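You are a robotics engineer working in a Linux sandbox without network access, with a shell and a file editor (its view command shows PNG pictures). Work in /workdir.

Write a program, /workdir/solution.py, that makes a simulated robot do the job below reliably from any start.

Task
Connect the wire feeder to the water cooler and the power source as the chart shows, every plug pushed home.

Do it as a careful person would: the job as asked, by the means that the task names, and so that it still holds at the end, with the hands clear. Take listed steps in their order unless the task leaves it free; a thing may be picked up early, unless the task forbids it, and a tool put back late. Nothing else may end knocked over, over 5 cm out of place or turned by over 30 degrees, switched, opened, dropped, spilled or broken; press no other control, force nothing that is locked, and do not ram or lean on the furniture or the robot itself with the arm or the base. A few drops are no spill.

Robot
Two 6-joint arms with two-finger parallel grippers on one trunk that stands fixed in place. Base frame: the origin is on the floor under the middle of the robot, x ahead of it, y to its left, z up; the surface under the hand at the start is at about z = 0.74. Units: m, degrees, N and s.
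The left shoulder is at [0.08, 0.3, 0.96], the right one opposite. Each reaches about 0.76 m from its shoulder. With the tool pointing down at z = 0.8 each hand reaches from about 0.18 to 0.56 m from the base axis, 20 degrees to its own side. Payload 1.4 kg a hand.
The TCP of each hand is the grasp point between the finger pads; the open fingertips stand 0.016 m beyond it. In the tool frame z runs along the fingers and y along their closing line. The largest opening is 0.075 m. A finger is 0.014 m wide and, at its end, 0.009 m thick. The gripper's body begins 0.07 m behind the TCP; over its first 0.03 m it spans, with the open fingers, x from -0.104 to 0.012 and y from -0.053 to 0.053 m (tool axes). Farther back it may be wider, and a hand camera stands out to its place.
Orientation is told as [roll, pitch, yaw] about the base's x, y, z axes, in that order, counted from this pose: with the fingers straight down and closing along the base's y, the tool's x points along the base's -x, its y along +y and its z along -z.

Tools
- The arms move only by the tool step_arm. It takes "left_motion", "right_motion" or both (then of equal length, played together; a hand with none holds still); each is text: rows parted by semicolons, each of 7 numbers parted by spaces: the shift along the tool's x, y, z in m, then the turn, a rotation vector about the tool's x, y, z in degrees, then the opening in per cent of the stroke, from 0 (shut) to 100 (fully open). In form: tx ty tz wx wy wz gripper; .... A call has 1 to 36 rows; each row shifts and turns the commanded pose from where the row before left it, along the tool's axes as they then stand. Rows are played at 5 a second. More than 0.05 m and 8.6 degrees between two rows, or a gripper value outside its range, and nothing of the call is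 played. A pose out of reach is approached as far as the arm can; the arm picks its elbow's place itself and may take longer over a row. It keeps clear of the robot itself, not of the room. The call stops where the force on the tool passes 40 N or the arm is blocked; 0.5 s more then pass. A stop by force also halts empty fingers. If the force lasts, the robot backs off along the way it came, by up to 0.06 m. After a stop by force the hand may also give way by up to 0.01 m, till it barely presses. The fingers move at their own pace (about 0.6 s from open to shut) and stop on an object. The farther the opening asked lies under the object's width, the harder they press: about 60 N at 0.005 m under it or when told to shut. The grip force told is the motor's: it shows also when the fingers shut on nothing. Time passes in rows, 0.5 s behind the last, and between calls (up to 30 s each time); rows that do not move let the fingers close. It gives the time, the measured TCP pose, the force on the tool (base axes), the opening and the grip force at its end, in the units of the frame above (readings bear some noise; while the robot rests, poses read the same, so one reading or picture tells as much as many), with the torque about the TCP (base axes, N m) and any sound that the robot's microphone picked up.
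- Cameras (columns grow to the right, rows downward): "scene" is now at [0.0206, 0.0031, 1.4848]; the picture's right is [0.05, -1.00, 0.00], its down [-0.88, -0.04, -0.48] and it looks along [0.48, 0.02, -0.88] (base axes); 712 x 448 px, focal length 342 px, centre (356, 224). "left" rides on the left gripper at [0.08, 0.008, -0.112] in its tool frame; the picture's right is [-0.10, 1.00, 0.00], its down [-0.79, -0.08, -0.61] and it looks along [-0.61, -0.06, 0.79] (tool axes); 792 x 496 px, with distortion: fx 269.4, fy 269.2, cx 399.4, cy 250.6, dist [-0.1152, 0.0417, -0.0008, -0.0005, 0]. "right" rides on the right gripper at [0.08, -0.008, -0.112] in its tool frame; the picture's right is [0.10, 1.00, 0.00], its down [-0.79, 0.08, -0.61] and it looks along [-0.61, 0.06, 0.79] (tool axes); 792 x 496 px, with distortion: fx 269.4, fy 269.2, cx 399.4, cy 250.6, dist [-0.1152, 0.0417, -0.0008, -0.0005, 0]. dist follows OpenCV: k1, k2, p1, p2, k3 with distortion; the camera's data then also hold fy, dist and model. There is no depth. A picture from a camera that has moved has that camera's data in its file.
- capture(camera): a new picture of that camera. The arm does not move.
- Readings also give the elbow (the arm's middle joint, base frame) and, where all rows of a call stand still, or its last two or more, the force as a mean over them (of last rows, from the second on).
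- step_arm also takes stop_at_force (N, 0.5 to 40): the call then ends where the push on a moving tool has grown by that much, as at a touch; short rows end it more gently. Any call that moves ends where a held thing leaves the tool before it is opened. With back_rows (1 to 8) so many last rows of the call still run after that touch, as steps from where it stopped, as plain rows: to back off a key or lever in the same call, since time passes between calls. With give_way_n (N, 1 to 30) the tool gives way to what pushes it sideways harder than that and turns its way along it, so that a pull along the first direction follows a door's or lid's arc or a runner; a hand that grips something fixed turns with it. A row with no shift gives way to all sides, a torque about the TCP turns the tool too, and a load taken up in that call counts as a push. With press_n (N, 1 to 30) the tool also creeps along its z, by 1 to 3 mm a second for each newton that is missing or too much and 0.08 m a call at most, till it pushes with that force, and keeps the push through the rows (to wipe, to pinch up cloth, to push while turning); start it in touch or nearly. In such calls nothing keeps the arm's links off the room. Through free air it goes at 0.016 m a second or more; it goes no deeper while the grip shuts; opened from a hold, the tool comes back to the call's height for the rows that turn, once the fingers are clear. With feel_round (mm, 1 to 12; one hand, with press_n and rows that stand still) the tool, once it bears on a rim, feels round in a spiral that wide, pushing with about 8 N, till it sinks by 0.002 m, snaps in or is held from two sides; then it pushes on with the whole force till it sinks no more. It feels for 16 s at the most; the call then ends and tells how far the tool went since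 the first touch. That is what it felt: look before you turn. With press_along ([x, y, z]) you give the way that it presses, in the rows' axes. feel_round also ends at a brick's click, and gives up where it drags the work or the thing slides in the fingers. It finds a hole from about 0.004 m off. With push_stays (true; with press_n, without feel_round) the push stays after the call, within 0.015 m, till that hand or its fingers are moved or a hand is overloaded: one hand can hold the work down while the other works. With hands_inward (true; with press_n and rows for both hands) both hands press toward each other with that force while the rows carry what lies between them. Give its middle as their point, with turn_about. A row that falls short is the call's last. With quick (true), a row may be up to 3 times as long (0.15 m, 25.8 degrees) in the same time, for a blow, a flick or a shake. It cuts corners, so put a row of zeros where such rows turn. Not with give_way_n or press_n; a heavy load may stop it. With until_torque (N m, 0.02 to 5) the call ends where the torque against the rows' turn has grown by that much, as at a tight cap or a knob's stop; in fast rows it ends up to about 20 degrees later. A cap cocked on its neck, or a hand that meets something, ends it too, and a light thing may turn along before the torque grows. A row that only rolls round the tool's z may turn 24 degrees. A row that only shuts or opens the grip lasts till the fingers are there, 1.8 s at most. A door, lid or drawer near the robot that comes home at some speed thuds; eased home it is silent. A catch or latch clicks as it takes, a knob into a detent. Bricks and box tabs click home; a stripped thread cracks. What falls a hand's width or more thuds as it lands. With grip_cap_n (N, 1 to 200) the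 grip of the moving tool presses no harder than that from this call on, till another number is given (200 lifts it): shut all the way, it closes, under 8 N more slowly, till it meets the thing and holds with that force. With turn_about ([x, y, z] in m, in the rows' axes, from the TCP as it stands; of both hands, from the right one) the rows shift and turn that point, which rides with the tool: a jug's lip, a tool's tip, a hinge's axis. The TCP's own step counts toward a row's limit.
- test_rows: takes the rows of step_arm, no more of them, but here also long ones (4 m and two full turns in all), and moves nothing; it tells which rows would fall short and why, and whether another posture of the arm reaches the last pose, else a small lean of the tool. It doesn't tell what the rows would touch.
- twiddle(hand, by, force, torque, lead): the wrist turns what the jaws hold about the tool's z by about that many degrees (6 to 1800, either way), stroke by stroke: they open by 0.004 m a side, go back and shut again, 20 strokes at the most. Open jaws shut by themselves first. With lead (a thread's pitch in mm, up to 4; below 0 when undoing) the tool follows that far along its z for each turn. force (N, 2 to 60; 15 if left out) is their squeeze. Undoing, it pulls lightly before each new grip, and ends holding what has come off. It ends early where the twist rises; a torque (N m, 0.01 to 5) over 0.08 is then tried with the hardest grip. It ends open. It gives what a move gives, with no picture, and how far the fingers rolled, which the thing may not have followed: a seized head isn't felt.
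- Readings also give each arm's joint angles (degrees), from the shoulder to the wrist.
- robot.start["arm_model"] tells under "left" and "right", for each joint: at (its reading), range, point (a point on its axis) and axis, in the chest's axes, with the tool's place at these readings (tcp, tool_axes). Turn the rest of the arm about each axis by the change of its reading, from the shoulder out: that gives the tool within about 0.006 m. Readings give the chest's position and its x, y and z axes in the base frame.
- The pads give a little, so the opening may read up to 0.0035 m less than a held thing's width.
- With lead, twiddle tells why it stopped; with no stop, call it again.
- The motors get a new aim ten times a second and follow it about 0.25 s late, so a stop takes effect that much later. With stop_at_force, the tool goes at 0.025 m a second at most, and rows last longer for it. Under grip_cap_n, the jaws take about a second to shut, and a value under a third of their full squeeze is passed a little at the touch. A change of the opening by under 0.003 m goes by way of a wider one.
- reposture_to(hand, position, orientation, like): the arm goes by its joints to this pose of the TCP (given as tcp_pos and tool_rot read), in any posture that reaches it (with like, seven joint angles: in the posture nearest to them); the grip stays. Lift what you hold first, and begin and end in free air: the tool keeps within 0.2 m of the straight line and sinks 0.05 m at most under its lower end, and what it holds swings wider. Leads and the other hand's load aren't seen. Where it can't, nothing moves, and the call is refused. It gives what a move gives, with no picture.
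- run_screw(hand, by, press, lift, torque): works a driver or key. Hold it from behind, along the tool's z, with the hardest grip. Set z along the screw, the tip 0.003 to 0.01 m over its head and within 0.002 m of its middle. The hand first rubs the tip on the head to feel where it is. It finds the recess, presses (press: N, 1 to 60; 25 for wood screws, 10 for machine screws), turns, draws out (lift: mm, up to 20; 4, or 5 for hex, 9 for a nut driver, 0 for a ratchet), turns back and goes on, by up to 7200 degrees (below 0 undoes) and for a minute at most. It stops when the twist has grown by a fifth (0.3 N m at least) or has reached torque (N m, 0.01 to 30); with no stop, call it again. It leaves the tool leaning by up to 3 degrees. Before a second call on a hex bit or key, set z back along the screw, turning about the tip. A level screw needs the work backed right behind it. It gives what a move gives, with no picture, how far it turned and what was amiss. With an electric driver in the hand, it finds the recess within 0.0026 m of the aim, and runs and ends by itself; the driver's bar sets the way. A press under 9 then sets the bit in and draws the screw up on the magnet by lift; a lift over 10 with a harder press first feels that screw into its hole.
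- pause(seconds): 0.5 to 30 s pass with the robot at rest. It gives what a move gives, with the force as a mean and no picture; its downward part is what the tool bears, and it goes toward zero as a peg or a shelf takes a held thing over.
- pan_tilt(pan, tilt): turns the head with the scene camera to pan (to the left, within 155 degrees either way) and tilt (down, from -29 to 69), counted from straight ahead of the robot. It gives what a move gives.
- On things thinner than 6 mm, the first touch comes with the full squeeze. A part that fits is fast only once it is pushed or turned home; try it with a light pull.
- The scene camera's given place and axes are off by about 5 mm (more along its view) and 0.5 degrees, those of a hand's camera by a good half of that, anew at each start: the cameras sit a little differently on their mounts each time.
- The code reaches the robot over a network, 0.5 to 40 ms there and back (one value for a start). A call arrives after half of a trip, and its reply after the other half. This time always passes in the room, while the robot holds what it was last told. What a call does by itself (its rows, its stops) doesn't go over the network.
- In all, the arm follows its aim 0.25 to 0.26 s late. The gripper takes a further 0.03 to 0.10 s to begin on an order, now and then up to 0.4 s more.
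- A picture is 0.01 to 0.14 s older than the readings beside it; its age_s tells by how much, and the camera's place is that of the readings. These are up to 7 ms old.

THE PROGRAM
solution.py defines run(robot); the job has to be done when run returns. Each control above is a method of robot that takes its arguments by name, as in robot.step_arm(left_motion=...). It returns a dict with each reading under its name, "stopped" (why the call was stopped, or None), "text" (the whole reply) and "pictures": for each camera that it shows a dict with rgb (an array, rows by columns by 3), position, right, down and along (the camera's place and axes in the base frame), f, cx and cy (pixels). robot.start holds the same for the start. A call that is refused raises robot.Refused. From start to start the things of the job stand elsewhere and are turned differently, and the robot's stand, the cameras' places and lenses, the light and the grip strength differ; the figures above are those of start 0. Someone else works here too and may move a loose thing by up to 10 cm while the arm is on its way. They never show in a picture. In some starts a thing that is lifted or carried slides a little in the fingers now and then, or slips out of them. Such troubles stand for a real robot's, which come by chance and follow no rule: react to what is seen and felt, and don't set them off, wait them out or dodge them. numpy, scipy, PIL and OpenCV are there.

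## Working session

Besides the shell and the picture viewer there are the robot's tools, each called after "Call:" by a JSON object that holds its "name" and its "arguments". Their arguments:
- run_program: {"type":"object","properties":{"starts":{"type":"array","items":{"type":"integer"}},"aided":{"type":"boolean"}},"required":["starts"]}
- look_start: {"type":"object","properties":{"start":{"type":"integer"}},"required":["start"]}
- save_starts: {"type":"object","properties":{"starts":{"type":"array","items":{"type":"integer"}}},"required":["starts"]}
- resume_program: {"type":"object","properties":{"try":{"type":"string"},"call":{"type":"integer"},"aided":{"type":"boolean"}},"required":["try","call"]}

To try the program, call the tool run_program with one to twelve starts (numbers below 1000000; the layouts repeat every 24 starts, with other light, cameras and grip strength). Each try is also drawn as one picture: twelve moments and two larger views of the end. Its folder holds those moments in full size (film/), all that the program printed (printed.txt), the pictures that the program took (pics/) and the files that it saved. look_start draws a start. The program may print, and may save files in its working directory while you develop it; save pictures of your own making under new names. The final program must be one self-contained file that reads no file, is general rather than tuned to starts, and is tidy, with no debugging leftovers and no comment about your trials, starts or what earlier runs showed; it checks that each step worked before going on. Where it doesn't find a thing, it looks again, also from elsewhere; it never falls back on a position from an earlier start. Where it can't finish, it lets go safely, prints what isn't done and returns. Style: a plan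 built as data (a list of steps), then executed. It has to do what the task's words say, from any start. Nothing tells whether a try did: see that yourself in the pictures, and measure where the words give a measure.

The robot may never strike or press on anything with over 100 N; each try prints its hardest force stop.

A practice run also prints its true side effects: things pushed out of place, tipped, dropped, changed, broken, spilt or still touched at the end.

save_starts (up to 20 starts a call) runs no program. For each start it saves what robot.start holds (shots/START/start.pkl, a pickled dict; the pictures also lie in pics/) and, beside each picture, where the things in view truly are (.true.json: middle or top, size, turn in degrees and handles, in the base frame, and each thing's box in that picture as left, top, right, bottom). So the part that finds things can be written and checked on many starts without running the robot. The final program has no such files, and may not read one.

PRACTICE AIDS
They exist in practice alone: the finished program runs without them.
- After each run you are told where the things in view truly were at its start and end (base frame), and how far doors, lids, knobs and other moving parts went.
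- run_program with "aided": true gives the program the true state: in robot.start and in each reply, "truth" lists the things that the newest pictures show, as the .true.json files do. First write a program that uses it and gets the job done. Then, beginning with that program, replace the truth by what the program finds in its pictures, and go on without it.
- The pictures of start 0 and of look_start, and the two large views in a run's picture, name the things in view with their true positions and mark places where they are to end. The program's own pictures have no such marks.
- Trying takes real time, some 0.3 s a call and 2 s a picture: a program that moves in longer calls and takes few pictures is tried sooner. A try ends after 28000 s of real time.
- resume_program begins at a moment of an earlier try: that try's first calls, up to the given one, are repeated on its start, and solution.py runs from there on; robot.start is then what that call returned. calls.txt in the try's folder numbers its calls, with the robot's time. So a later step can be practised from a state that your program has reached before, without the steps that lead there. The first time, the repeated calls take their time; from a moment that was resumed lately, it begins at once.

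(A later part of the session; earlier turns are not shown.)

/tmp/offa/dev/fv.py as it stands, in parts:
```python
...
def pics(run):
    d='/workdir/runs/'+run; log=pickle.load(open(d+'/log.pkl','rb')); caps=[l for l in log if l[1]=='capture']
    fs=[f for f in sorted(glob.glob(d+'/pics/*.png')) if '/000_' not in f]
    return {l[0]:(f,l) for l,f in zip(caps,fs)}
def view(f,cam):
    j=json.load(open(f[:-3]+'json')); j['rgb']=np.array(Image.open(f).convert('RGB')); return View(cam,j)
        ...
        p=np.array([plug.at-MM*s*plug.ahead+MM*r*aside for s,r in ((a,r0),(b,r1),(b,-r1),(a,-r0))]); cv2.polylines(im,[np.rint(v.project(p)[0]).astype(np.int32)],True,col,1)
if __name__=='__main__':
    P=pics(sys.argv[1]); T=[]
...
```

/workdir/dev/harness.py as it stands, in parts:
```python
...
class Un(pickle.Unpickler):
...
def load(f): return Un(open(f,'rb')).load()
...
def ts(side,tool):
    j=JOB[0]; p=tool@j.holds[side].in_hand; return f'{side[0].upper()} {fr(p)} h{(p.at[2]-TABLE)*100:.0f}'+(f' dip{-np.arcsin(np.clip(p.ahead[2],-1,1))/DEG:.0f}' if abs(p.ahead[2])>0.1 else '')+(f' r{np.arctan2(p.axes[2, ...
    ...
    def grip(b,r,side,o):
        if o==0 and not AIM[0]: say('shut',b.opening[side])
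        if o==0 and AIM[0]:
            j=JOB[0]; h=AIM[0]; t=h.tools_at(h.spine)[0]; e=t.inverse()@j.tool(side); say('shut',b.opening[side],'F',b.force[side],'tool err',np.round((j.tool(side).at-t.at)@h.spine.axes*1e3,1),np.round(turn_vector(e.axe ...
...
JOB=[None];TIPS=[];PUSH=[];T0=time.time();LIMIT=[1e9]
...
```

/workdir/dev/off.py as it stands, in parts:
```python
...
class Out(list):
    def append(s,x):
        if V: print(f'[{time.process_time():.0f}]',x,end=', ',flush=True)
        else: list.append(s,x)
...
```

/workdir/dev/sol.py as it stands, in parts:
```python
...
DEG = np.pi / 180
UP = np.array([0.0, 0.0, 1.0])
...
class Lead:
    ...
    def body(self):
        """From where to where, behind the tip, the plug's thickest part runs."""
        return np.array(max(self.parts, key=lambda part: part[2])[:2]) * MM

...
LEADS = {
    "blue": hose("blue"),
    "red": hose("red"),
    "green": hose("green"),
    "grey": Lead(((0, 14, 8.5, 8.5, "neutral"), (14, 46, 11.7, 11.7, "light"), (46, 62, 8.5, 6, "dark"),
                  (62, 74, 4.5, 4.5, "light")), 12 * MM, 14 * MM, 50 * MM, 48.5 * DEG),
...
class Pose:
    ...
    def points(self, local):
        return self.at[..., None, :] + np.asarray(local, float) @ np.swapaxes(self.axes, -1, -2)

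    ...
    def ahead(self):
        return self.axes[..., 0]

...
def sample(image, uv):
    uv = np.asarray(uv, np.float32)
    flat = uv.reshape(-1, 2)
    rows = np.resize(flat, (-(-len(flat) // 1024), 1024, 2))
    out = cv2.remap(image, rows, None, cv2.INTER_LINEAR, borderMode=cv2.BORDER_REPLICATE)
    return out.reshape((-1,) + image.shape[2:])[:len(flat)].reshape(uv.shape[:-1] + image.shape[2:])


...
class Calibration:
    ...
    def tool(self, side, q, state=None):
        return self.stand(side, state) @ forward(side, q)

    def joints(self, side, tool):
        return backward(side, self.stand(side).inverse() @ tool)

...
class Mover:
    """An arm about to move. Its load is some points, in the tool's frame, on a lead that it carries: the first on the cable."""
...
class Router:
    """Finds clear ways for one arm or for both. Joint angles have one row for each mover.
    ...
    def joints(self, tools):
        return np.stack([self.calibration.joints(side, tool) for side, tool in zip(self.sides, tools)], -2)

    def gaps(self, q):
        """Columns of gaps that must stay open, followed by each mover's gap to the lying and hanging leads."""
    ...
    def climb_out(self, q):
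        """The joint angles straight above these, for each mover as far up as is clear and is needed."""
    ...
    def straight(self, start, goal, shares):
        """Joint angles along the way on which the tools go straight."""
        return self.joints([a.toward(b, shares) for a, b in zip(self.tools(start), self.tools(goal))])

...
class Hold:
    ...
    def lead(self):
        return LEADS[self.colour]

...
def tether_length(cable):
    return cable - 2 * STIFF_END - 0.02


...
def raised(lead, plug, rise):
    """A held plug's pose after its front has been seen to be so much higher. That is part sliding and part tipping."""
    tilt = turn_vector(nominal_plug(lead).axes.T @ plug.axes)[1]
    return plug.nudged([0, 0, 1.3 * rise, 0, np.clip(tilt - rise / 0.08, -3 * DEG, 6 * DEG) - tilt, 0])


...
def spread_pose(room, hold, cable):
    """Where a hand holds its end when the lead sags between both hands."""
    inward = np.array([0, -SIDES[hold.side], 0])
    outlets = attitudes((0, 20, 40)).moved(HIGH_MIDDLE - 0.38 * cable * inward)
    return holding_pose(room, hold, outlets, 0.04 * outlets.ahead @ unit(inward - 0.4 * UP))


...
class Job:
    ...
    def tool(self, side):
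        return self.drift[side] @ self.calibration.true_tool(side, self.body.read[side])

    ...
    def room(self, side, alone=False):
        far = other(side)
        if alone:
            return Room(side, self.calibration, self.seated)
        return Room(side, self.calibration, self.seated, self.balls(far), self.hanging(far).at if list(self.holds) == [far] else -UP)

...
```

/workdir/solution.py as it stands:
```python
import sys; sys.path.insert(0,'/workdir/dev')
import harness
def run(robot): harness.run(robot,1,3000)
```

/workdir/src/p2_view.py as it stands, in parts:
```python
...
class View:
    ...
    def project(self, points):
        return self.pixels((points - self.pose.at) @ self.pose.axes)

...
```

View /workdir/dev/g.png

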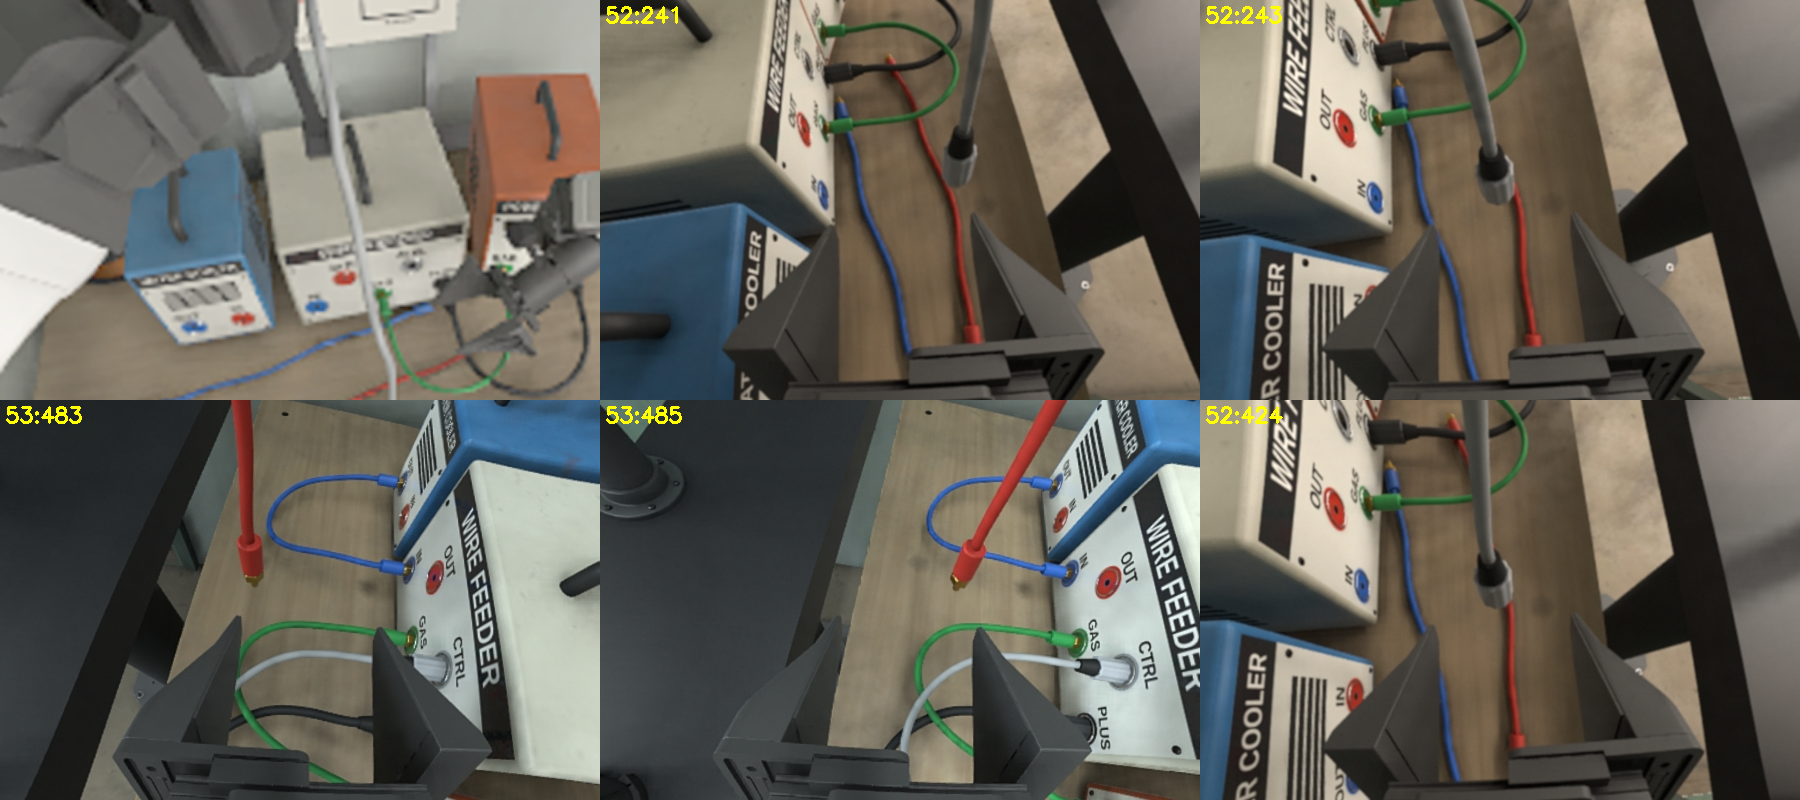

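```bash
cd /workdir/dev; cat > d2.py <<'E'
from fv import *
import harness as H, sol
job,_=H.load('/workdir/runs/033_start48/snap_401_step.pkl'); H.JOB[0]=job
print([H.ts(s,job.tool(s)) for s in job.holds], job.cable, [h.cable for h in job.holds.values()], job.seated)
goals={side: spread_pose(job.room(side, alone=True), hold, job.cable) for side, hold in job.holds.items()}
goal = np.array([job.calibration.joints(side, tool) for side, tool in goals.items()])
movers = [Mover(job.room(side, alone=True), max(job.body.opening[side], job.body.grip[side]), job.holds[side].load) for side in goals]
R=Router(movers,[],tether_length(job.cable)); start=np.array([job.joints(s) for s in goals])
print(list(goals)); print((start/DEG).round(),(goal/DEG).round())
rise=R.climb_out(start); print((rise/DEG).round()); print(R.gaps(np.array([start,rise,goal])).round(3))
line=R.straight(rise,goal,np.linspace(0,1,15)); print(R.gaps(line).round(3)); print((line.reshape(15,-1)/DEG).round())
E
python3 d2.py
```

```text
['R 25/+26@89 h7', 'L 9/-5@-1 h11'] 0.444 [0.444, 0.444] [('green', 'feeder'), ('green', 'power')]
['right', 'left']
[[-69.  63.  57.  14. 104.  15.]
 [ 50.  30. 104.  12. 124.  40.]] [[-47. -28. 104.  62.  41. -93.]
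 [ 49. -29. 103.  66. 141.  96.]]
[[-69.  63.  57.  14. 104.  15.]
 [ 50.  30. 104.  12. 124.  40.]]
[[ 0.03   0.071  0.042  0.027 -0.005  0.059  0.036  0.053]
 [ 0.03   0.071  0.042  0.027 -0.005  0.059  0.036  0.053]
 [ 0.051  0.212  0.046  0.228  0.104  0.063  0.353  0.378]]
[[ 0.03   0.071  0.042  0.027 -0.005  0.059  0.036  0.053]
 [ 0.034  0.09   0.048  0.035 -0.015  0.1    0.059  0.063]
 [ 0.032  0.101  0.05   0.044 -0.027  0.138  0.08   0.08 ]
 [ 0.019  0.116  0.051  0.052 -0.028  0.173  0.102  0.102]
 [ 0.022  0.135  0.052  0.061 -0.055  0.204  0.124  0.126]
 [ 0.038  0.141  0.052  0.073 -0.045  0.229  0.145  0.151]
 [ 0.058  0.155  0.052  0.089 -0.041  0.247  0.166  0.176]
 [ 0.058  0.183  0.052  0.108 -0.039  0.253  0.189  0.202]
 [ 0.057  0.186  0.051  0.129 -0.033  0.245  0.214  0.229]
 [ 0.055  0.194  0.05   0.138 -0.001  0.227  0.24   0.255]
 [ 0.053  0.196  0.049  0.152  0.036  0.201  0.268  0.282]
 [ 0.052  0.194  0.048  0.169  0.056  0.171  0.29   0.308]
 [ 0.051  0.2    0.047  0.188  0.066  0.138  0.306  0.334]
 [ 0.051  0.206  0.046  0.209  0.082  0.102  0.328  0.357]
 [ 0.051  0.212  0.046  0.228  0.104  0.063  0.353  0.378]]
[[-69.  63.  57.  14. 104.  15.  50.  30. 104.  12. 124.  40.]
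 [-68.  51.  79.   1. 100.   7.  49.  24. 109.  13. 125.  43.]
 [-68.  40.  94.  -8.  95.  -0.  49.  18. 112.  14. 126.  47.]
 [-67.  31. 106. -14.  90.  -7.  49.  13. 115.  16. 127.  50.]
 [-66.  22. 115. -17.  84. -14.  49.   7. 117.  18. 128.  54.]
 [-66.  14. 123. -18.  78. -21.  49.   1. 119.  21. 129.  58.]
 [-65.   5. 128. -16.  72. -28.  49.  -4. 120.  25. 130.  61.]
 [-65.  -3. 131. -11.  66. -35.  49.  -9. 120.  29. 131.  65.]
 [-64. -11. 133.  -4.  60. -42.  49. -13. 119.  33. 133.  69.]
 [-63. -18. 132.   4.  54. -50.  49. -17. 118.  38. 134.  73.]
 [-61. -23. 130.  15.  49. -58.  49. -21. 116.  43. 135.  77.]
 [-59. -27. 126.  26.  45. -67.  49. -23. 114.  49. 137.  82.]
 [-56. -29. 120.  38.  42. -76.  49. -26. 111.  54. 138.  86.]
 [-52. -29. 113.  50.  41. -85.  49. -27. 107.  60. 139.  91.]
 [-47. -28. 104.  62.  41. -93.  49. -29. 103.  66. 141.  96.]]
```

```bash
cd /workdir/dev; cat > rs2.py <<'E'
"""collects strips across the held plug's top, in nominal plug coordinates"""
from fv import *
import glob,pickle,sys,sol
D=[]
for f in sorted(glob.glob('/workdir/runs/03[13]*/rise_*.pkl')):
    d=pickle.load(open(f,'rb'))
    if len(d)!=8 or d[-1] is None: continue
    colour,plug,pose,cam,mount,opening,r,t=d; lead=LEADS[colour]; run=f.split('/')[-2]; n=int(f[-7:-4])
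    P=pics(run); k=max(k for k in P if k<=n); v=view(P[k][0],cam); v.pose=pose
    D.append(dict(run=run,n=n,colour=colour,cam=cam,plug=plug,pose=pose,file=P[k][0],t=t,r=r,mount=mount[cam]))
pickle.dump(D,open('rims.pkl','wb')); print(len(D))
T=[]
for d in D:
    if d['colour'] in('black','grey'): continue
    v=view(d['file'],d['cam']); v.pose=d['pose']; lead=LEADS[d['colour']]; plug=d['plug']
    im=cv2.resize((255*(v.rgb[:,:,::-1]/255.)**0.7).astype(np.uint8),None,fx=4,fy=4,interpolation=cv2.INTER_CUBIC); c=v.project(plug.at-lead.body[0]*plug.ahead)[0]
    x,y=(c*4).astype(int); im=im[y-70:y+130,x-100:x+100].copy(); cv2.putText(im,f"{d['run'][9:]}:{d['n']} t{d['t']['tilt']}",(3,192),0,0.55,(0,255,255),2); T.append(im)
while len(T)%9: T.append(0*T[0])
cv2.imwrite('g.png',np.vstack([np.hstack(T[i:i+9]) for i in range(0,len(T),9)]))
E
python3 rs2.py; sed -n 1,200p ../src/p2_view.py | sed -n '/^def sample/,/^class /p' | head -20
```

```text
87
def sample(image, uv):
    uv = np.asarray(uv, np.float32)
    flat = uv.reshape(-1, 2)
    rows = np.resize(flat, (-(-len(flat) // 1024), 1024, 2))
    out = cv2.remap(image, rows, None, cv2.INTER_LINEAR, borderMode=cv2.BORDER_REPLICATE)
    return out.reshape((-1,) + image.shape[2:])[:len(flat)].reshape(uv.shape[:-1] + image.shape[2:])


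def ramp(value, low, high):
    return np.clip((value - low) / (high - low), 0, 1)


def smooth(image, reach):
    small = cv2.resize(image, None, fx=0.25, fy=0.25, interpolation=cv2.INTER_AREA)
    return cv2.resize(cv2.GaussianBlur(small, (0, 0), reach / 4), image.shape[::-1])


def fill_hull(mask, uv, value=1):
    hull = cv2.convexHull(np.rint(np.clip(uv, -4000, 4000) * 16).astype(np.int32))
    cv2.fillConvexPoly(mask, hull, value, cv2.LINE_8, 4)
```

View /workdir/dev/g.png

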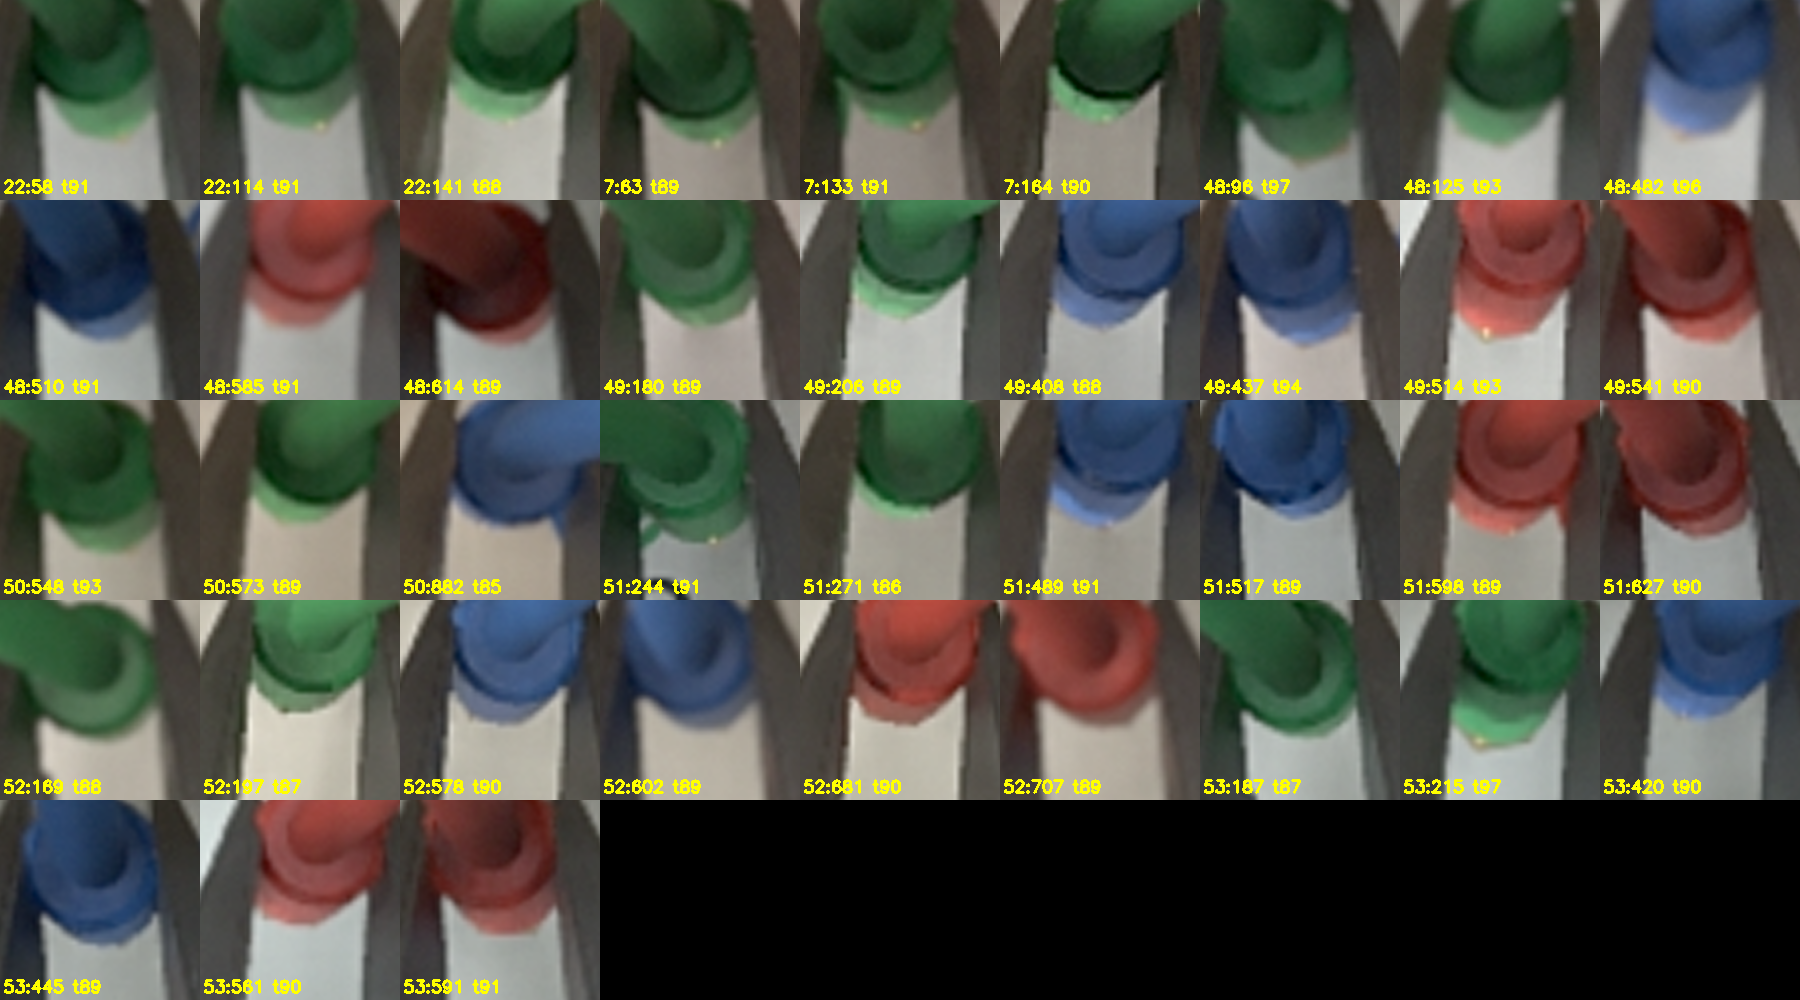

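```bash
cd /workdir/dev; cat > rs3.py <<'E'
from fv import *
import pickle,sys
D=pickle.load(open('rims.pkl','rb'))
for d in D:
    v=view(d['file'],d['cam']); v.pose=d['pose']; d['v']=v
    lead=LEADS[d['colour']]; plug=d['plug']; t=d['t']
    e=(np.array(t['centre'])-(plug.at-plug.ahead*lead.length/2))@plug.axes
    d['up']=((t['tilt']-90)*DEG-np.arcsin(plug.ahead[2]))/plug.axes[2,2]; d['z']=e[2]; d['x']=e[0]
    d['tf']=e[2]+d['up']*(lead.length/2-lead.body[0]); d['tr']=e[2]+d['up']*(lead.length/2-lead.body[1]); d['tt']=e[2]+d['up']*lead.length/2
if __name__=='__main__':
  T=[]
  for d in D:
    if d['colour'] not in sys.argv[1:]: continue
    v=d['v']; lead=LEADS[d['colour']]; plug=d['plug']
    rises=np.arange(-0.012,0.014,0.0002); im=np.full((200,260,3),255,np.uint8)
    around=np.linspace(-24,24,9)*DEG
    def arc(x,r): return plug.points(np.column_stack([np.full(9,-x),lead.radius*np.sin(around),lead.radius*np.cos(around)])+r[:,None,None]*UP)
    uv=v.project(arc(lead.body[0],rises))[0]; c=np.log(sample(v.rgb,uv)+15)
    for k in (1,4,7): cv2.polylines(im,[np.column_stack([np.arange(len(rises))*2,200-(c[:,k].mean(1)-2.8)*65]).astype(np.int32)],False,(190,190,190))
    cv2.polylines(im,[np.column_stack([np.arange(len(rises))*2,200-(c.mean((1,2))-2.8)*65]).astype(np.int32)],False,(0,0,0))
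    ur=v.project(arc(lead.body[1],np.array([d['tr']])))[0][0,4]; i=np.argmin(np.abs(uv[:,4,1]-ur[1])); cv2.line(im,(2*i,0),(2*i,200),(255,0,0))
    i=int((d['tf']+0.012)/0.0001); cv2.line(im,(i,0),(i,200),(0,0,255)); cv2.putText(im,f"{d['run'][9:]}:{d['n']} {d['up']/DEG:.0f}",(3,14),0,0.5,(0,0,0),1); im[:,0]=0; im[0]=0; T.append(im)
  while len(T)%7: T.append(0*T[0])
  cv2.imwrite('g.png',np.vstack([np.hstack(T[i:i+7]) for i in range(0,len(T),7)]))
E
python3 rs3.py grey black
```

```text
(no output)
```

View /workdir/dev/g.png

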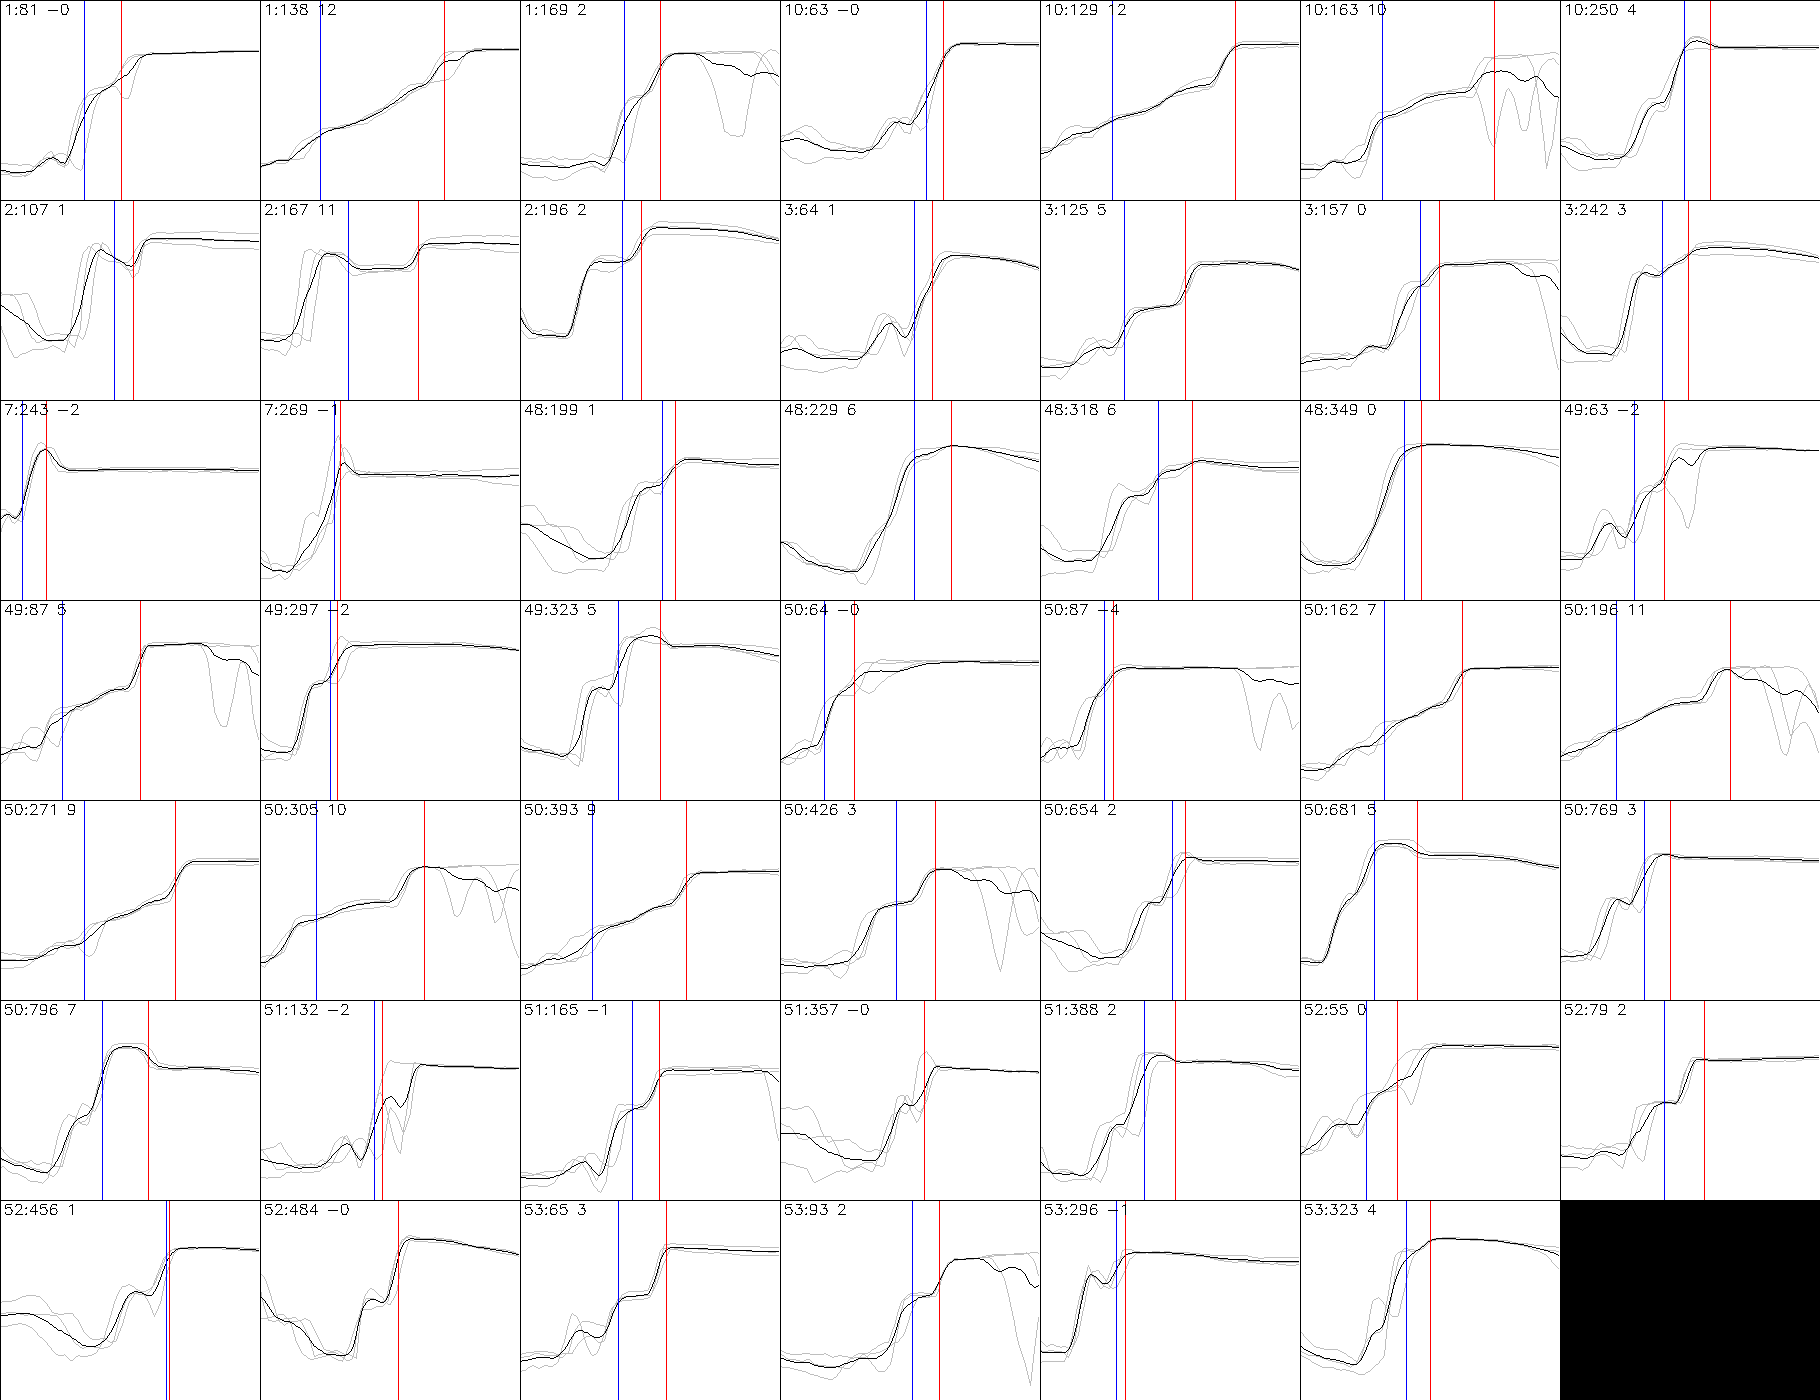

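```bash
cd /workdir/dev; cat > rs4.py <<'E'
from rs3 import *
from scipy.ndimage import median_filter
def edges(view,lead,plug,share=0.3,thr=0.03):
    rises, around = np.arange(0.016, -0.016, -0.0002), np.linspace(-24, 24, 9) * DEG
    without_print = cv2.morphologyEx(view.rgb, cv2.MORPH_CLOSE, cv2.getStructuringElement(cv2.MORPH_ELLIPSE, (7, 7)))
    def across(image,behind,radius):
        arc=np.column_stack([np.full(9, -behind), radius * np.sin(around), radius * np.cos(around)])
        uv=view.project(plug.points(arc + rises[:, None, None] * UP))[0]
        return np.log(sample(image,uv).mean(1)+25),uv[:,4,1]
    colours,rows=across(without_print,lead.body[0],lead.radius)
    slope = colours[6:] - colours[:-6]
    change = np.abs(slope - median_filter(slope, (35, 1), mode="nearest")).max(1)
    outermost = np.argmax(change > min(0.05, 0.9 * change.max()))
    k=outermost + np.argmax(change[outermost:outermost + 9]) + 3
    k2=outermost + np.argmax(np.diff(change[outermost:outermost + 10],append=-1)<0) + 3
    rr=0.0085 if lead is LEADS['grey'] else lead.radius
    shade,rows2=across(view.rgb,lead.body[1],rr); shade=shade.mean(1)
    inside=np.flatnonzero(rows2<rows[k]); floor=shade[inside[:75]].min(); panel=colours[max(k-10,0)].mean()
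    j=inside[np.argmax(shade[inside]<floor+share*(panel-floor))]
    return rises[k],rises[k2],rises[j]
if __name__=='__main__':
  for col in (('black',),('grey',),('red','green','blue')):
    R=[]
    for d in D:
        if d['colour'] not in col: continue
        lead=LEADS[d['colour']]; f,f2,r=edges(d['v'],lead,d['plug'])
        old=raised(lead,d['plug'],d['r']); oz=((old.at-d['plug'].at)@d['plug'].axes)[2]
        R.append((f-d['tf'],f2-d['tf'],r-d['tr'],oz-d['tt']))
        if len(col)==1: print(d['run'][9:],d['n'],d['cam'][0],'true f %.1f r %.1f up %.0f | f %.1f %.1f r %.1f up %.0f | old tip err %.1f'%(d['tf']*1e3,d['tr']*1e3,d['up']/DEG,f*1e3,f2*1e3,r*1e3,(f-r)/np.diff(lead.body)[0]/DEG,R[-1][3]*1e3))
    R=np.array(R)*1e3; print(col,'mean',R.mean(0).round(1),'sd',R.std(0).round(1),'max',np.abs(R).max(0).round(1))
E
python3 rs4.py
```

```text
1 81 l true f 0.1 r 0.3 up -0 | f 0.0 0.0 r -0.2 up 0 | old tip err 1.5
1 138 l true f 6.5 r -2.5 up 12 | f 5.6 5.6 r -1.6 up 9 | old tip err -3.3
1 169 r true f 2.1 r 0.7 up 2 | f 1.6 1.6 r 0.4 up 2 | old tip err 10.4
10 63 l true f 4.4 r 4.6 up -0 | f 3.8 3.8 r 3.8 up 0 | old tip err 0.7
10 129 l true f 7.5 r -1.5 up 12 | f 6.2 6.2 r -1.4 up 10 | old tip err -3.6
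10 163 r true f 7.4 r -0.6 up 10 | f 5.8 5.8 r -1.4 up 9 | old tip err 5.6
3 64 l true f 3.3 r 2.6 up 1 | f 3.4 3.4 r 2.6 up 1 | old tip err 0.9
3 125 l true f 2.5 r -1.1 up 5 | f 2.6 2.6 r -1.2 up 5 | old tip err -0.8
3 157 r true f 2.0 r 1.7 up 0 | f 1.2 1.2 r -0.4 up 2 | old tip err 15.3
49 63 l true f -1.6 r -0.0 up -2 | f -1.4 -1.4 r -0.6 up -1 | old tip err 0.5
49 87 r true f 2.0 r -2.1 up 5 | f 1.8 1.8 r -2.4 up 5 | old tip err -1.6
50 64 l true f -4.5 r -4.4 up -0 | f -4.2 -4.2 r -4.4 up 0 | old tip err -0.9
50 87 r true f -4.6 r -1.5 up -4 | f -7.0 -7.0 r -3.2 up -5 | old tip err -3.0
50 162 l true f 4.2 r -1.3 up 7 | f 3.4 3.4 r -1.4 up 6 | old tip err -2.3
50 196 r true f 5.1 r -3.5 up 11 | f 3.0 3.0 r -4.6 up 10 | old tip err -5.1
50 271 l true f 5.6 r -1.6 up 9 | f 5.6 5.6 r -0.8 up 8 | old tip err -1.6
50 305 r true f 4.5 r -2.9 up 10 | f 2.2 2.2 r -5.0 up 9 | old tip err -5.0
50 393 l true f 4.6 r -2.3 up 9 | f 4.4 4.4 r -2.0 up 8 | old tip err -2.1
50 426 r true f 3.5 r 1.5 up 3 | f 2.0 2.0 r -0.8 up 4 | old tip err -1.9
51 132 l true f 0.3 r 1.7 up -2 | f 3.0 3.0 r 1.8 up 2 | old tip err 4.3
51 165 r true f 2.0 r 2.7 up -1 | f 1.4 1.4 r 1.4 up 0 | old tip err 0.2
52 55 l true f -2.2 r -2.2 up 0 | f -0.2 -0.2 r -2.6 up 3 | old tip err 2.0
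52 79 r true f 2.4 r 0.9 up 2 | f 0.8 0.8 r -0.8 up 2 | old tip err -2.1
53 65 l true f 2.6 r 0.7 up 3 | f 1.6 1.6 r 0.0 up 2 | old tip err -1.4
53 93 r true f 3.9 r 2.6 up 2 | f 4.0 4.0 r 1.8 up 3 | old tip err 0.7
('black',) mean [-0.5 -0.5 -0.6  0.3] sd [1.2 1.2 0.9 4.5] max [ 2.7  2.7  2.3 15.3]
10 250 l true f 3.1 r 1.0 up 4 | f 2.8 2.8 r 1.2 up 3 | old tip err -4.8
2 107 l true f 1.3 r 0.6 up 1 | f 2.2 2.2 r 1.6 up 1 | old tip err 0.7
2 167 l true f 3.8 r -2.1 up 11 | f 3.6 3.6 r -1.8 up 10 | old tip err -1.7
2 196 r true f 0.2 r -1.0 up 2 | f -0.2 -0.2 r -1.0 up 1 | old tip err -1.0
3 242 l true f 0.9 r -0.7 up 3 | f 0.8 0.8 r 0.0 up 1 | old tip err -0.6
7 243 l true f -7.4 r -6.5 up -2 | f -6.6 -6.6 r -5.2 up -3 | old tip err -0.8
7 269 r true f -3.9 r -3.6 up -1 | f -3.2 -3.2 r -1.6 up -3 | old tip err -1.2
48 199 l true f 3.5 r 2.8 up 1 | f 3.2 3.2 r 3.4 up -0 | old tip err 0.3
48 229 r true f 5.1 r 1.7 up 6 | f -0.4 -0.4 r 2.2 up -5 | old tip err -7.2
48 318 l true f 3.3 r -0.2 up 6 | f -0.6 -0.6 r 0.0 up -1 | old tip err -5.5
48 349 r true f 0.1 r -0.0 up 0 | f -3.6 -3.6 r 1.0 up -8 | old tip err -4.8
49 297 l true f -4.3 r -3.2 up -2 | f -4.4 -4.4 r -1.8 up -5 | old tip err -1.0
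49 323 r true f 2.0 r -0.8 up 5 | f 2.4 2.4 r 0.0 up 4 | old tip err -0.1
50 654 l true f 2.6 r 1.2 up 2 | f 2.2 3.6 r 2.0 up 0 | old tip err -0.3
50 681 r true f -0.3 r -3.2 up 5 | f -0.8 -0.8 r -3.0 up 4 | old tip err -2.0
50 769 l true f -1.0 r -2.8 up 3 | f -3.8 -3.8 r -2.6 up -2 | old tip err -4.8
50 796 r true f 2.8 r -1.1 up 7 | f 2.8 2.8 r -0.4 up 6 | old tip err -0.9
51 357 l true f 2.5 r 2.7 up -0 | f 1.8 1.8 r 3.8 up -4 | old tip err -0.1
51 388 r true f 1.5 r 0.4 up 2 | f 1.0 1.0 r 1.0 up 0 | old tip err -0.7
52 456 l true f 4.9 r 4.2 up 1 | f 4.4 4.4 r 4.0 up 1 | old tip err 0.5
52 484 r true f 1.9 r 1.9 up -0 | f 1.4 1.4 r 2.2 up -1 | old tip err -0.0
53 296 l true f -3.5 r -2.8 up -1 | f -4.0 -4.0 r -2.2 up -3 | old tip err -1.4
53 323 r true f 1.0 r -1.0 up 4 | f -3.0 -3.0 r -0.8 up -4 | old tip err -5.8
('grey',) mean [-1.  -0.9  0.6 -1.9] sd [1.7 1.7 0.5 2.3] max [5.5 5.5 2.  7.2]
('red', 'green', 'blue') mean [-0.1 -0.1  0.2 -0.3] sd [0.4 0.4 0.5 1. ] max [0.8 0.9 1.1 3. ]
```

```bash
cd /workdir/dev; cat > rs5.py <<'E'
from rs3 import *
from scipy.ndimage import median_filter
for d in D:
    if d['colour']!='grey': continue
    view,lead,plug=d['v'],LEADS['grey'],d['plug']
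    rises, around = np.arange(0.016, -0.016, -0.0002), np.linspace(-28, 28, 9) * DEG
    arc=np.column_stack([np.full(9, -lead.body[0]), lead.radius * np.sin(around), lead.radius * np.cos(around)])
    uv=view.project(plug.points(arc + rises[:, None, None] * UP))[0]
    c=np.log(sample(cv2.GaussianBlur(view.rgb,(0,0),0.7),uv)+25).mean(2)
    slope=c[6:]-c[:-6]; out=np.array([np.median(slope[max(i-22,0):max(i-6,1)],0) for i in range(len(slope))])
    ch=np.abs(slope-out).mean(1); k=np.argmin(np.abs(rises[3:-3]-d['tf']))
    print(d['run'][9:],d['n'],'up %2.0f'%(d['up']/DEG),' '.join('%3d'%(x*1000) for x in ch[max(k-30,0):k+14:3][:10]),'|',' '.join('%3d'%(x*1000) for x in ch[k:k+14:3]))
E
python3 rs5.py
```

```text
10 250 up  4   3   2   2   1   2   4   2   6  20  40 |  52  42  38 120 273
2 107 up  1   8   7  10   9   6   2   9  51 166 263 | 203  80 142 220 215
2 167 up 11   5   7  11  14  15  13   8  11  37 110 | 195 192 101  62  99
2 196 up  2  12  10  10   7   4   4   5  21  72 161 | 242 242 143  44 124
3 242 up  3  10   9   8   8   8  10  14  23  56  98 | 112 109  91  66  37
7 243 up -2   8   9   8   6   7  11  33  91 158 171 | 127 225 443 545 514
7 269 up -1   7   6   8  10   9  12  22  72 153 233 | 328 468 517 379 183
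48 199 up  1  13  10   8   6   6   6   3  13  45 107 | 179 208 158  81  94
48 229 up  6   8   7   6   9  12  13  14  21  23  27 |  41  64  79  76  59
48 318 up  6  18  17  14   9   5   6   5   7  18  43 |  78  94  81  53  41
48 349 up  0   9  10  13  14  13  10   6   2   5  15 |  31  55  99 175 277
49 297 up -2   3   2   5   6   7  10  15  62 131 192 | 255 233 186 104 128
49 323 up  5  11  17  24  26  23  17  12  19  56  91 |  86  51  55 109 195
50 654 up  2   5   6   6   5   4   4  10  32  64 102 | 135 220 313 306 236
50 681 up  5  13  12  11  10   9   8   8   8  11  41 |  70  78  60  35  33
50 769 up  3   4   4   3   4   4   5   7  11  18  32 |  50  69 134 236 300
50 796 up  7   7   9  12  14  13   7   6  24  68 124 | 145 102  48  59 127
51 357 up -0  10   6   4   6   5   5  14  86 217 289 | 294 273 307 198 152
51 388 up  2  18  12  12  18  19  14  12   8   7  28 |  57  64  48  60 191
52 456 up  1   6   7   8  10  11  10   9  15  47 125 | 247 340 302 214 156
52 484 up -0  16  14  16  20  21  19  16  27 105 282 | 479 509 313 216 216
53 296 up -1   5   7   9   9  11  13  14  13  26  72 | 147 226 228 182 105
53 323 up  4  19  20  19  16  11   6   6   8  16  43 |  81 114 130 163 191
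```

```bash
cd /workdir/dev; cat > rs6.py <<'E'
from rs3 import *
from scipy.ndimage import median_filter, maximum_filter1d
def edges(view,lead,plug,thr=0.033,share=0.4,off=6,close=True):
    rises, around = np.arange(0.02, -0.016, -0.0002), np.linspace(-26, 26, 9) * DEG
    def across(image,behind,radius):
        arc=np.column_stack([np.full(9, -behind), radius * np.sin(around), radius * np.cos(around)])
        uv=view.project(plug.points(arc + rises[:, None, None] * UP))[0]
        return np.log(sample(cv2.GaussianBlur(image,(0,0),0.7),uv)+25).mean(2),uv[:,4,1]
    im = cv2.morphologyEx(view.rgb, cv2.MORPH_CLOSE, cv2.getStructuringElement(cv2.MORPH_ELLIPSE, (7, 7))) if close else view.rgb
    shade,rows=across(im,lead.body[0],lead.radius)
    slope = shade[6:] - shade[:-6]
    change=np.abs(slope[14:]-median_filter(slope,(17,1),mode='nearest')[:-14]).mean(1)
    ahead=maximum_filter1d(change,9,origin=-4)
    change[:12]=0
    k=np.argmax(change>np.maximum(thr,share*ahead))+14+off
    rr=0.0085 if lead is LEADS['grey'] else lead.radius
    s2,rows2=across(view.rgb,lead.body[1],rr); s2=s2.mean(1)
    inside=np.flatnonzero(rows2<rows[k]); floor=s2[inside[:75]].min(); panel=shade[k-12].mean()
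    j=inside[np.argmax(s2[inside]<floor+0.3*(panel-floor))]
    return rises[k],rises[j]
for close in (True,False):
  for col in (('black',),('grey',),('red','green','blue')):
    R=[]
    for d in D:
        if d['colour'] not in col: continue
        lead=LEADS[d['colour']]; f,r=edges(d['v'],lead,d['plug'],close=close); up=(f-r)/np.diff(lead.body)[0]
        R.append((f-d['tf'],r-d['tr'],f+up*lead.body[0]-d['tt'],(up-d['up'])/DEG/1e3))
        if abs(R[-1][0])>0.002: print('   ',d['run'][9:],d['n'],d['cam'][0],'true f %.1f r %.1f up %.0f | f %.1f r %.1f up %.0f'%(d['tf']*1e3,d['tr']*1e3,d['up']/DEG,f*1e3,r*1e3,up/DEG))
    R=np.array(R)*1e3; print(close,col,'mean',R.mean(0).round(1),'sd',R.std(0).round(1),'max',np.abs(R).max(0).round(1))
E
python3 rs6.py
```

```text
    10 63 l true f 4.4 r 4.6 up -0 | f 13.6 r 3.8 up 13
    51 132 l true f 0.3 r 1.7 up -2 | f 3.4 r 1.8 up 2
    52 55 l true f -2.2 r -2.2 up 0 | f 0.6 r -2.6 up 4
True ('black',) mean [ 0.5 -0.6  1.   1.5] sd [2.1 0.9 3.  2.8] max [ 9.2  2.3 13.8 13. ]
    48 349 r true f 0.1 r -0.0 up 0 | f -2.2 r 1.0 up -6
    53 323 r true f 1.0 r -1.0 up 4 | f 13.6 r 1.4 up 22
True ('grey',) mean [ 0.6  0.7  0.5 -0.2] sd [2.7 0.6 3.7 4.2] max [12.6  2.4 17.  18.3]
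True ('red', 'green', 'blue') mean [0.3 0.1 0.4 0.3] sd [0.4 0.6 0.5 0.7] max [1.2 1.3 1.5 1.5]
    1 138 l true f 6.5 r -2.5 up 12 | f 9.0 r -1.2 up 13
    1 169 r true f 2.1 r 0.7 up 2 | f 13.6 r 0.4 up 17
    10 63 l true f 4.4 r 4.6 up -0 | f 13.6 r 3.8 up 13
    10 129 l true f 7.5 r -1.5 up 12 | f 13.6 r 1.6 up 16
    10 163 r true f 7.4 r -0.6 up 10 | f 13.6 r -1.4 up 20
    3 125 l true f 2.5 r -1.1 up 5 | f 9.4 r -1.2 up 14
    3 157 r true f 2.0 r 1.7 up 0 | f 13.6 r -0.4 up 18
    49 63 l true f -1.6 r -0.0 up -2 | f 2.4 r -0.6 up 4
    49 87 r true f 2.0 r -2.1 up 5 | f 13.6 r -1.2 up 19
    50 64 l true f -4.5 r -4.4 up -0 | f -0.4 r -4.6 up 5
    50 87 r true f -4.6 r -1.5 up -4 | f 13.6 r -2.2 up 21
    50 196 r true f 5.1 r -3.5 up 11 | f 13.6 r -1.4 up 20
    50 305 r true f 4.5 r -2.9 up 10 | f 13.6 r -2.2 up 21
    50 426 r true f 3.5 r 1.5 up 3 | f 13.6 r -1.0 up 19
    51 132 l true f 0.3 r 1.7 up -2 | f 3.2 r 1.8 up 2
    51 165 r true f 2.0 r 2.7 up -1 | f 13.6 r 1.4 up 16
    52 55 l true f -2.2 r -2.2 up 0 | f 0.6 r -2.6 up 4
    52 79 r true f 2.4 r 0.9 up 2 | f 13.6 r -0.8 up 19
    53 93 r true f 3.9 r 2.6 up 2 | f 13.6 r 1.6 up 16
False ('black',) mean [ 6.4 -0.2  9.4  8.6] sd [4.8 1.2 7.2 6.9] max [18.2  3.1 26.8 24.7]
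    48 349 r true f 0.1 r -0.0 up 0 | f -2.2 r 1.0 up -6
    50 769 l true f -1.0 r -2.8 up 3 | f -3.0 r -2.6 up -1
    53 323 r true f 1.0 r -1.0 up 4 | f 13.6 r 1.4 up 22
False ('grey',) mean [ 0.5  0.7  0.5 -0.3] sd [2.7 0.6 3.7 4.2] max [12.6  2.4 17.  18.3]
    51 244 l true f 2.3 r 1.6 up 1 | f 12.4 r 2.4 up 17
False ('red', 'green', 'blue') mean [0.6 0.1 0.9 0.8] sd [1.6 0.6 2.6 2.6] max [10.1  1.3 16.6 16.2]
```

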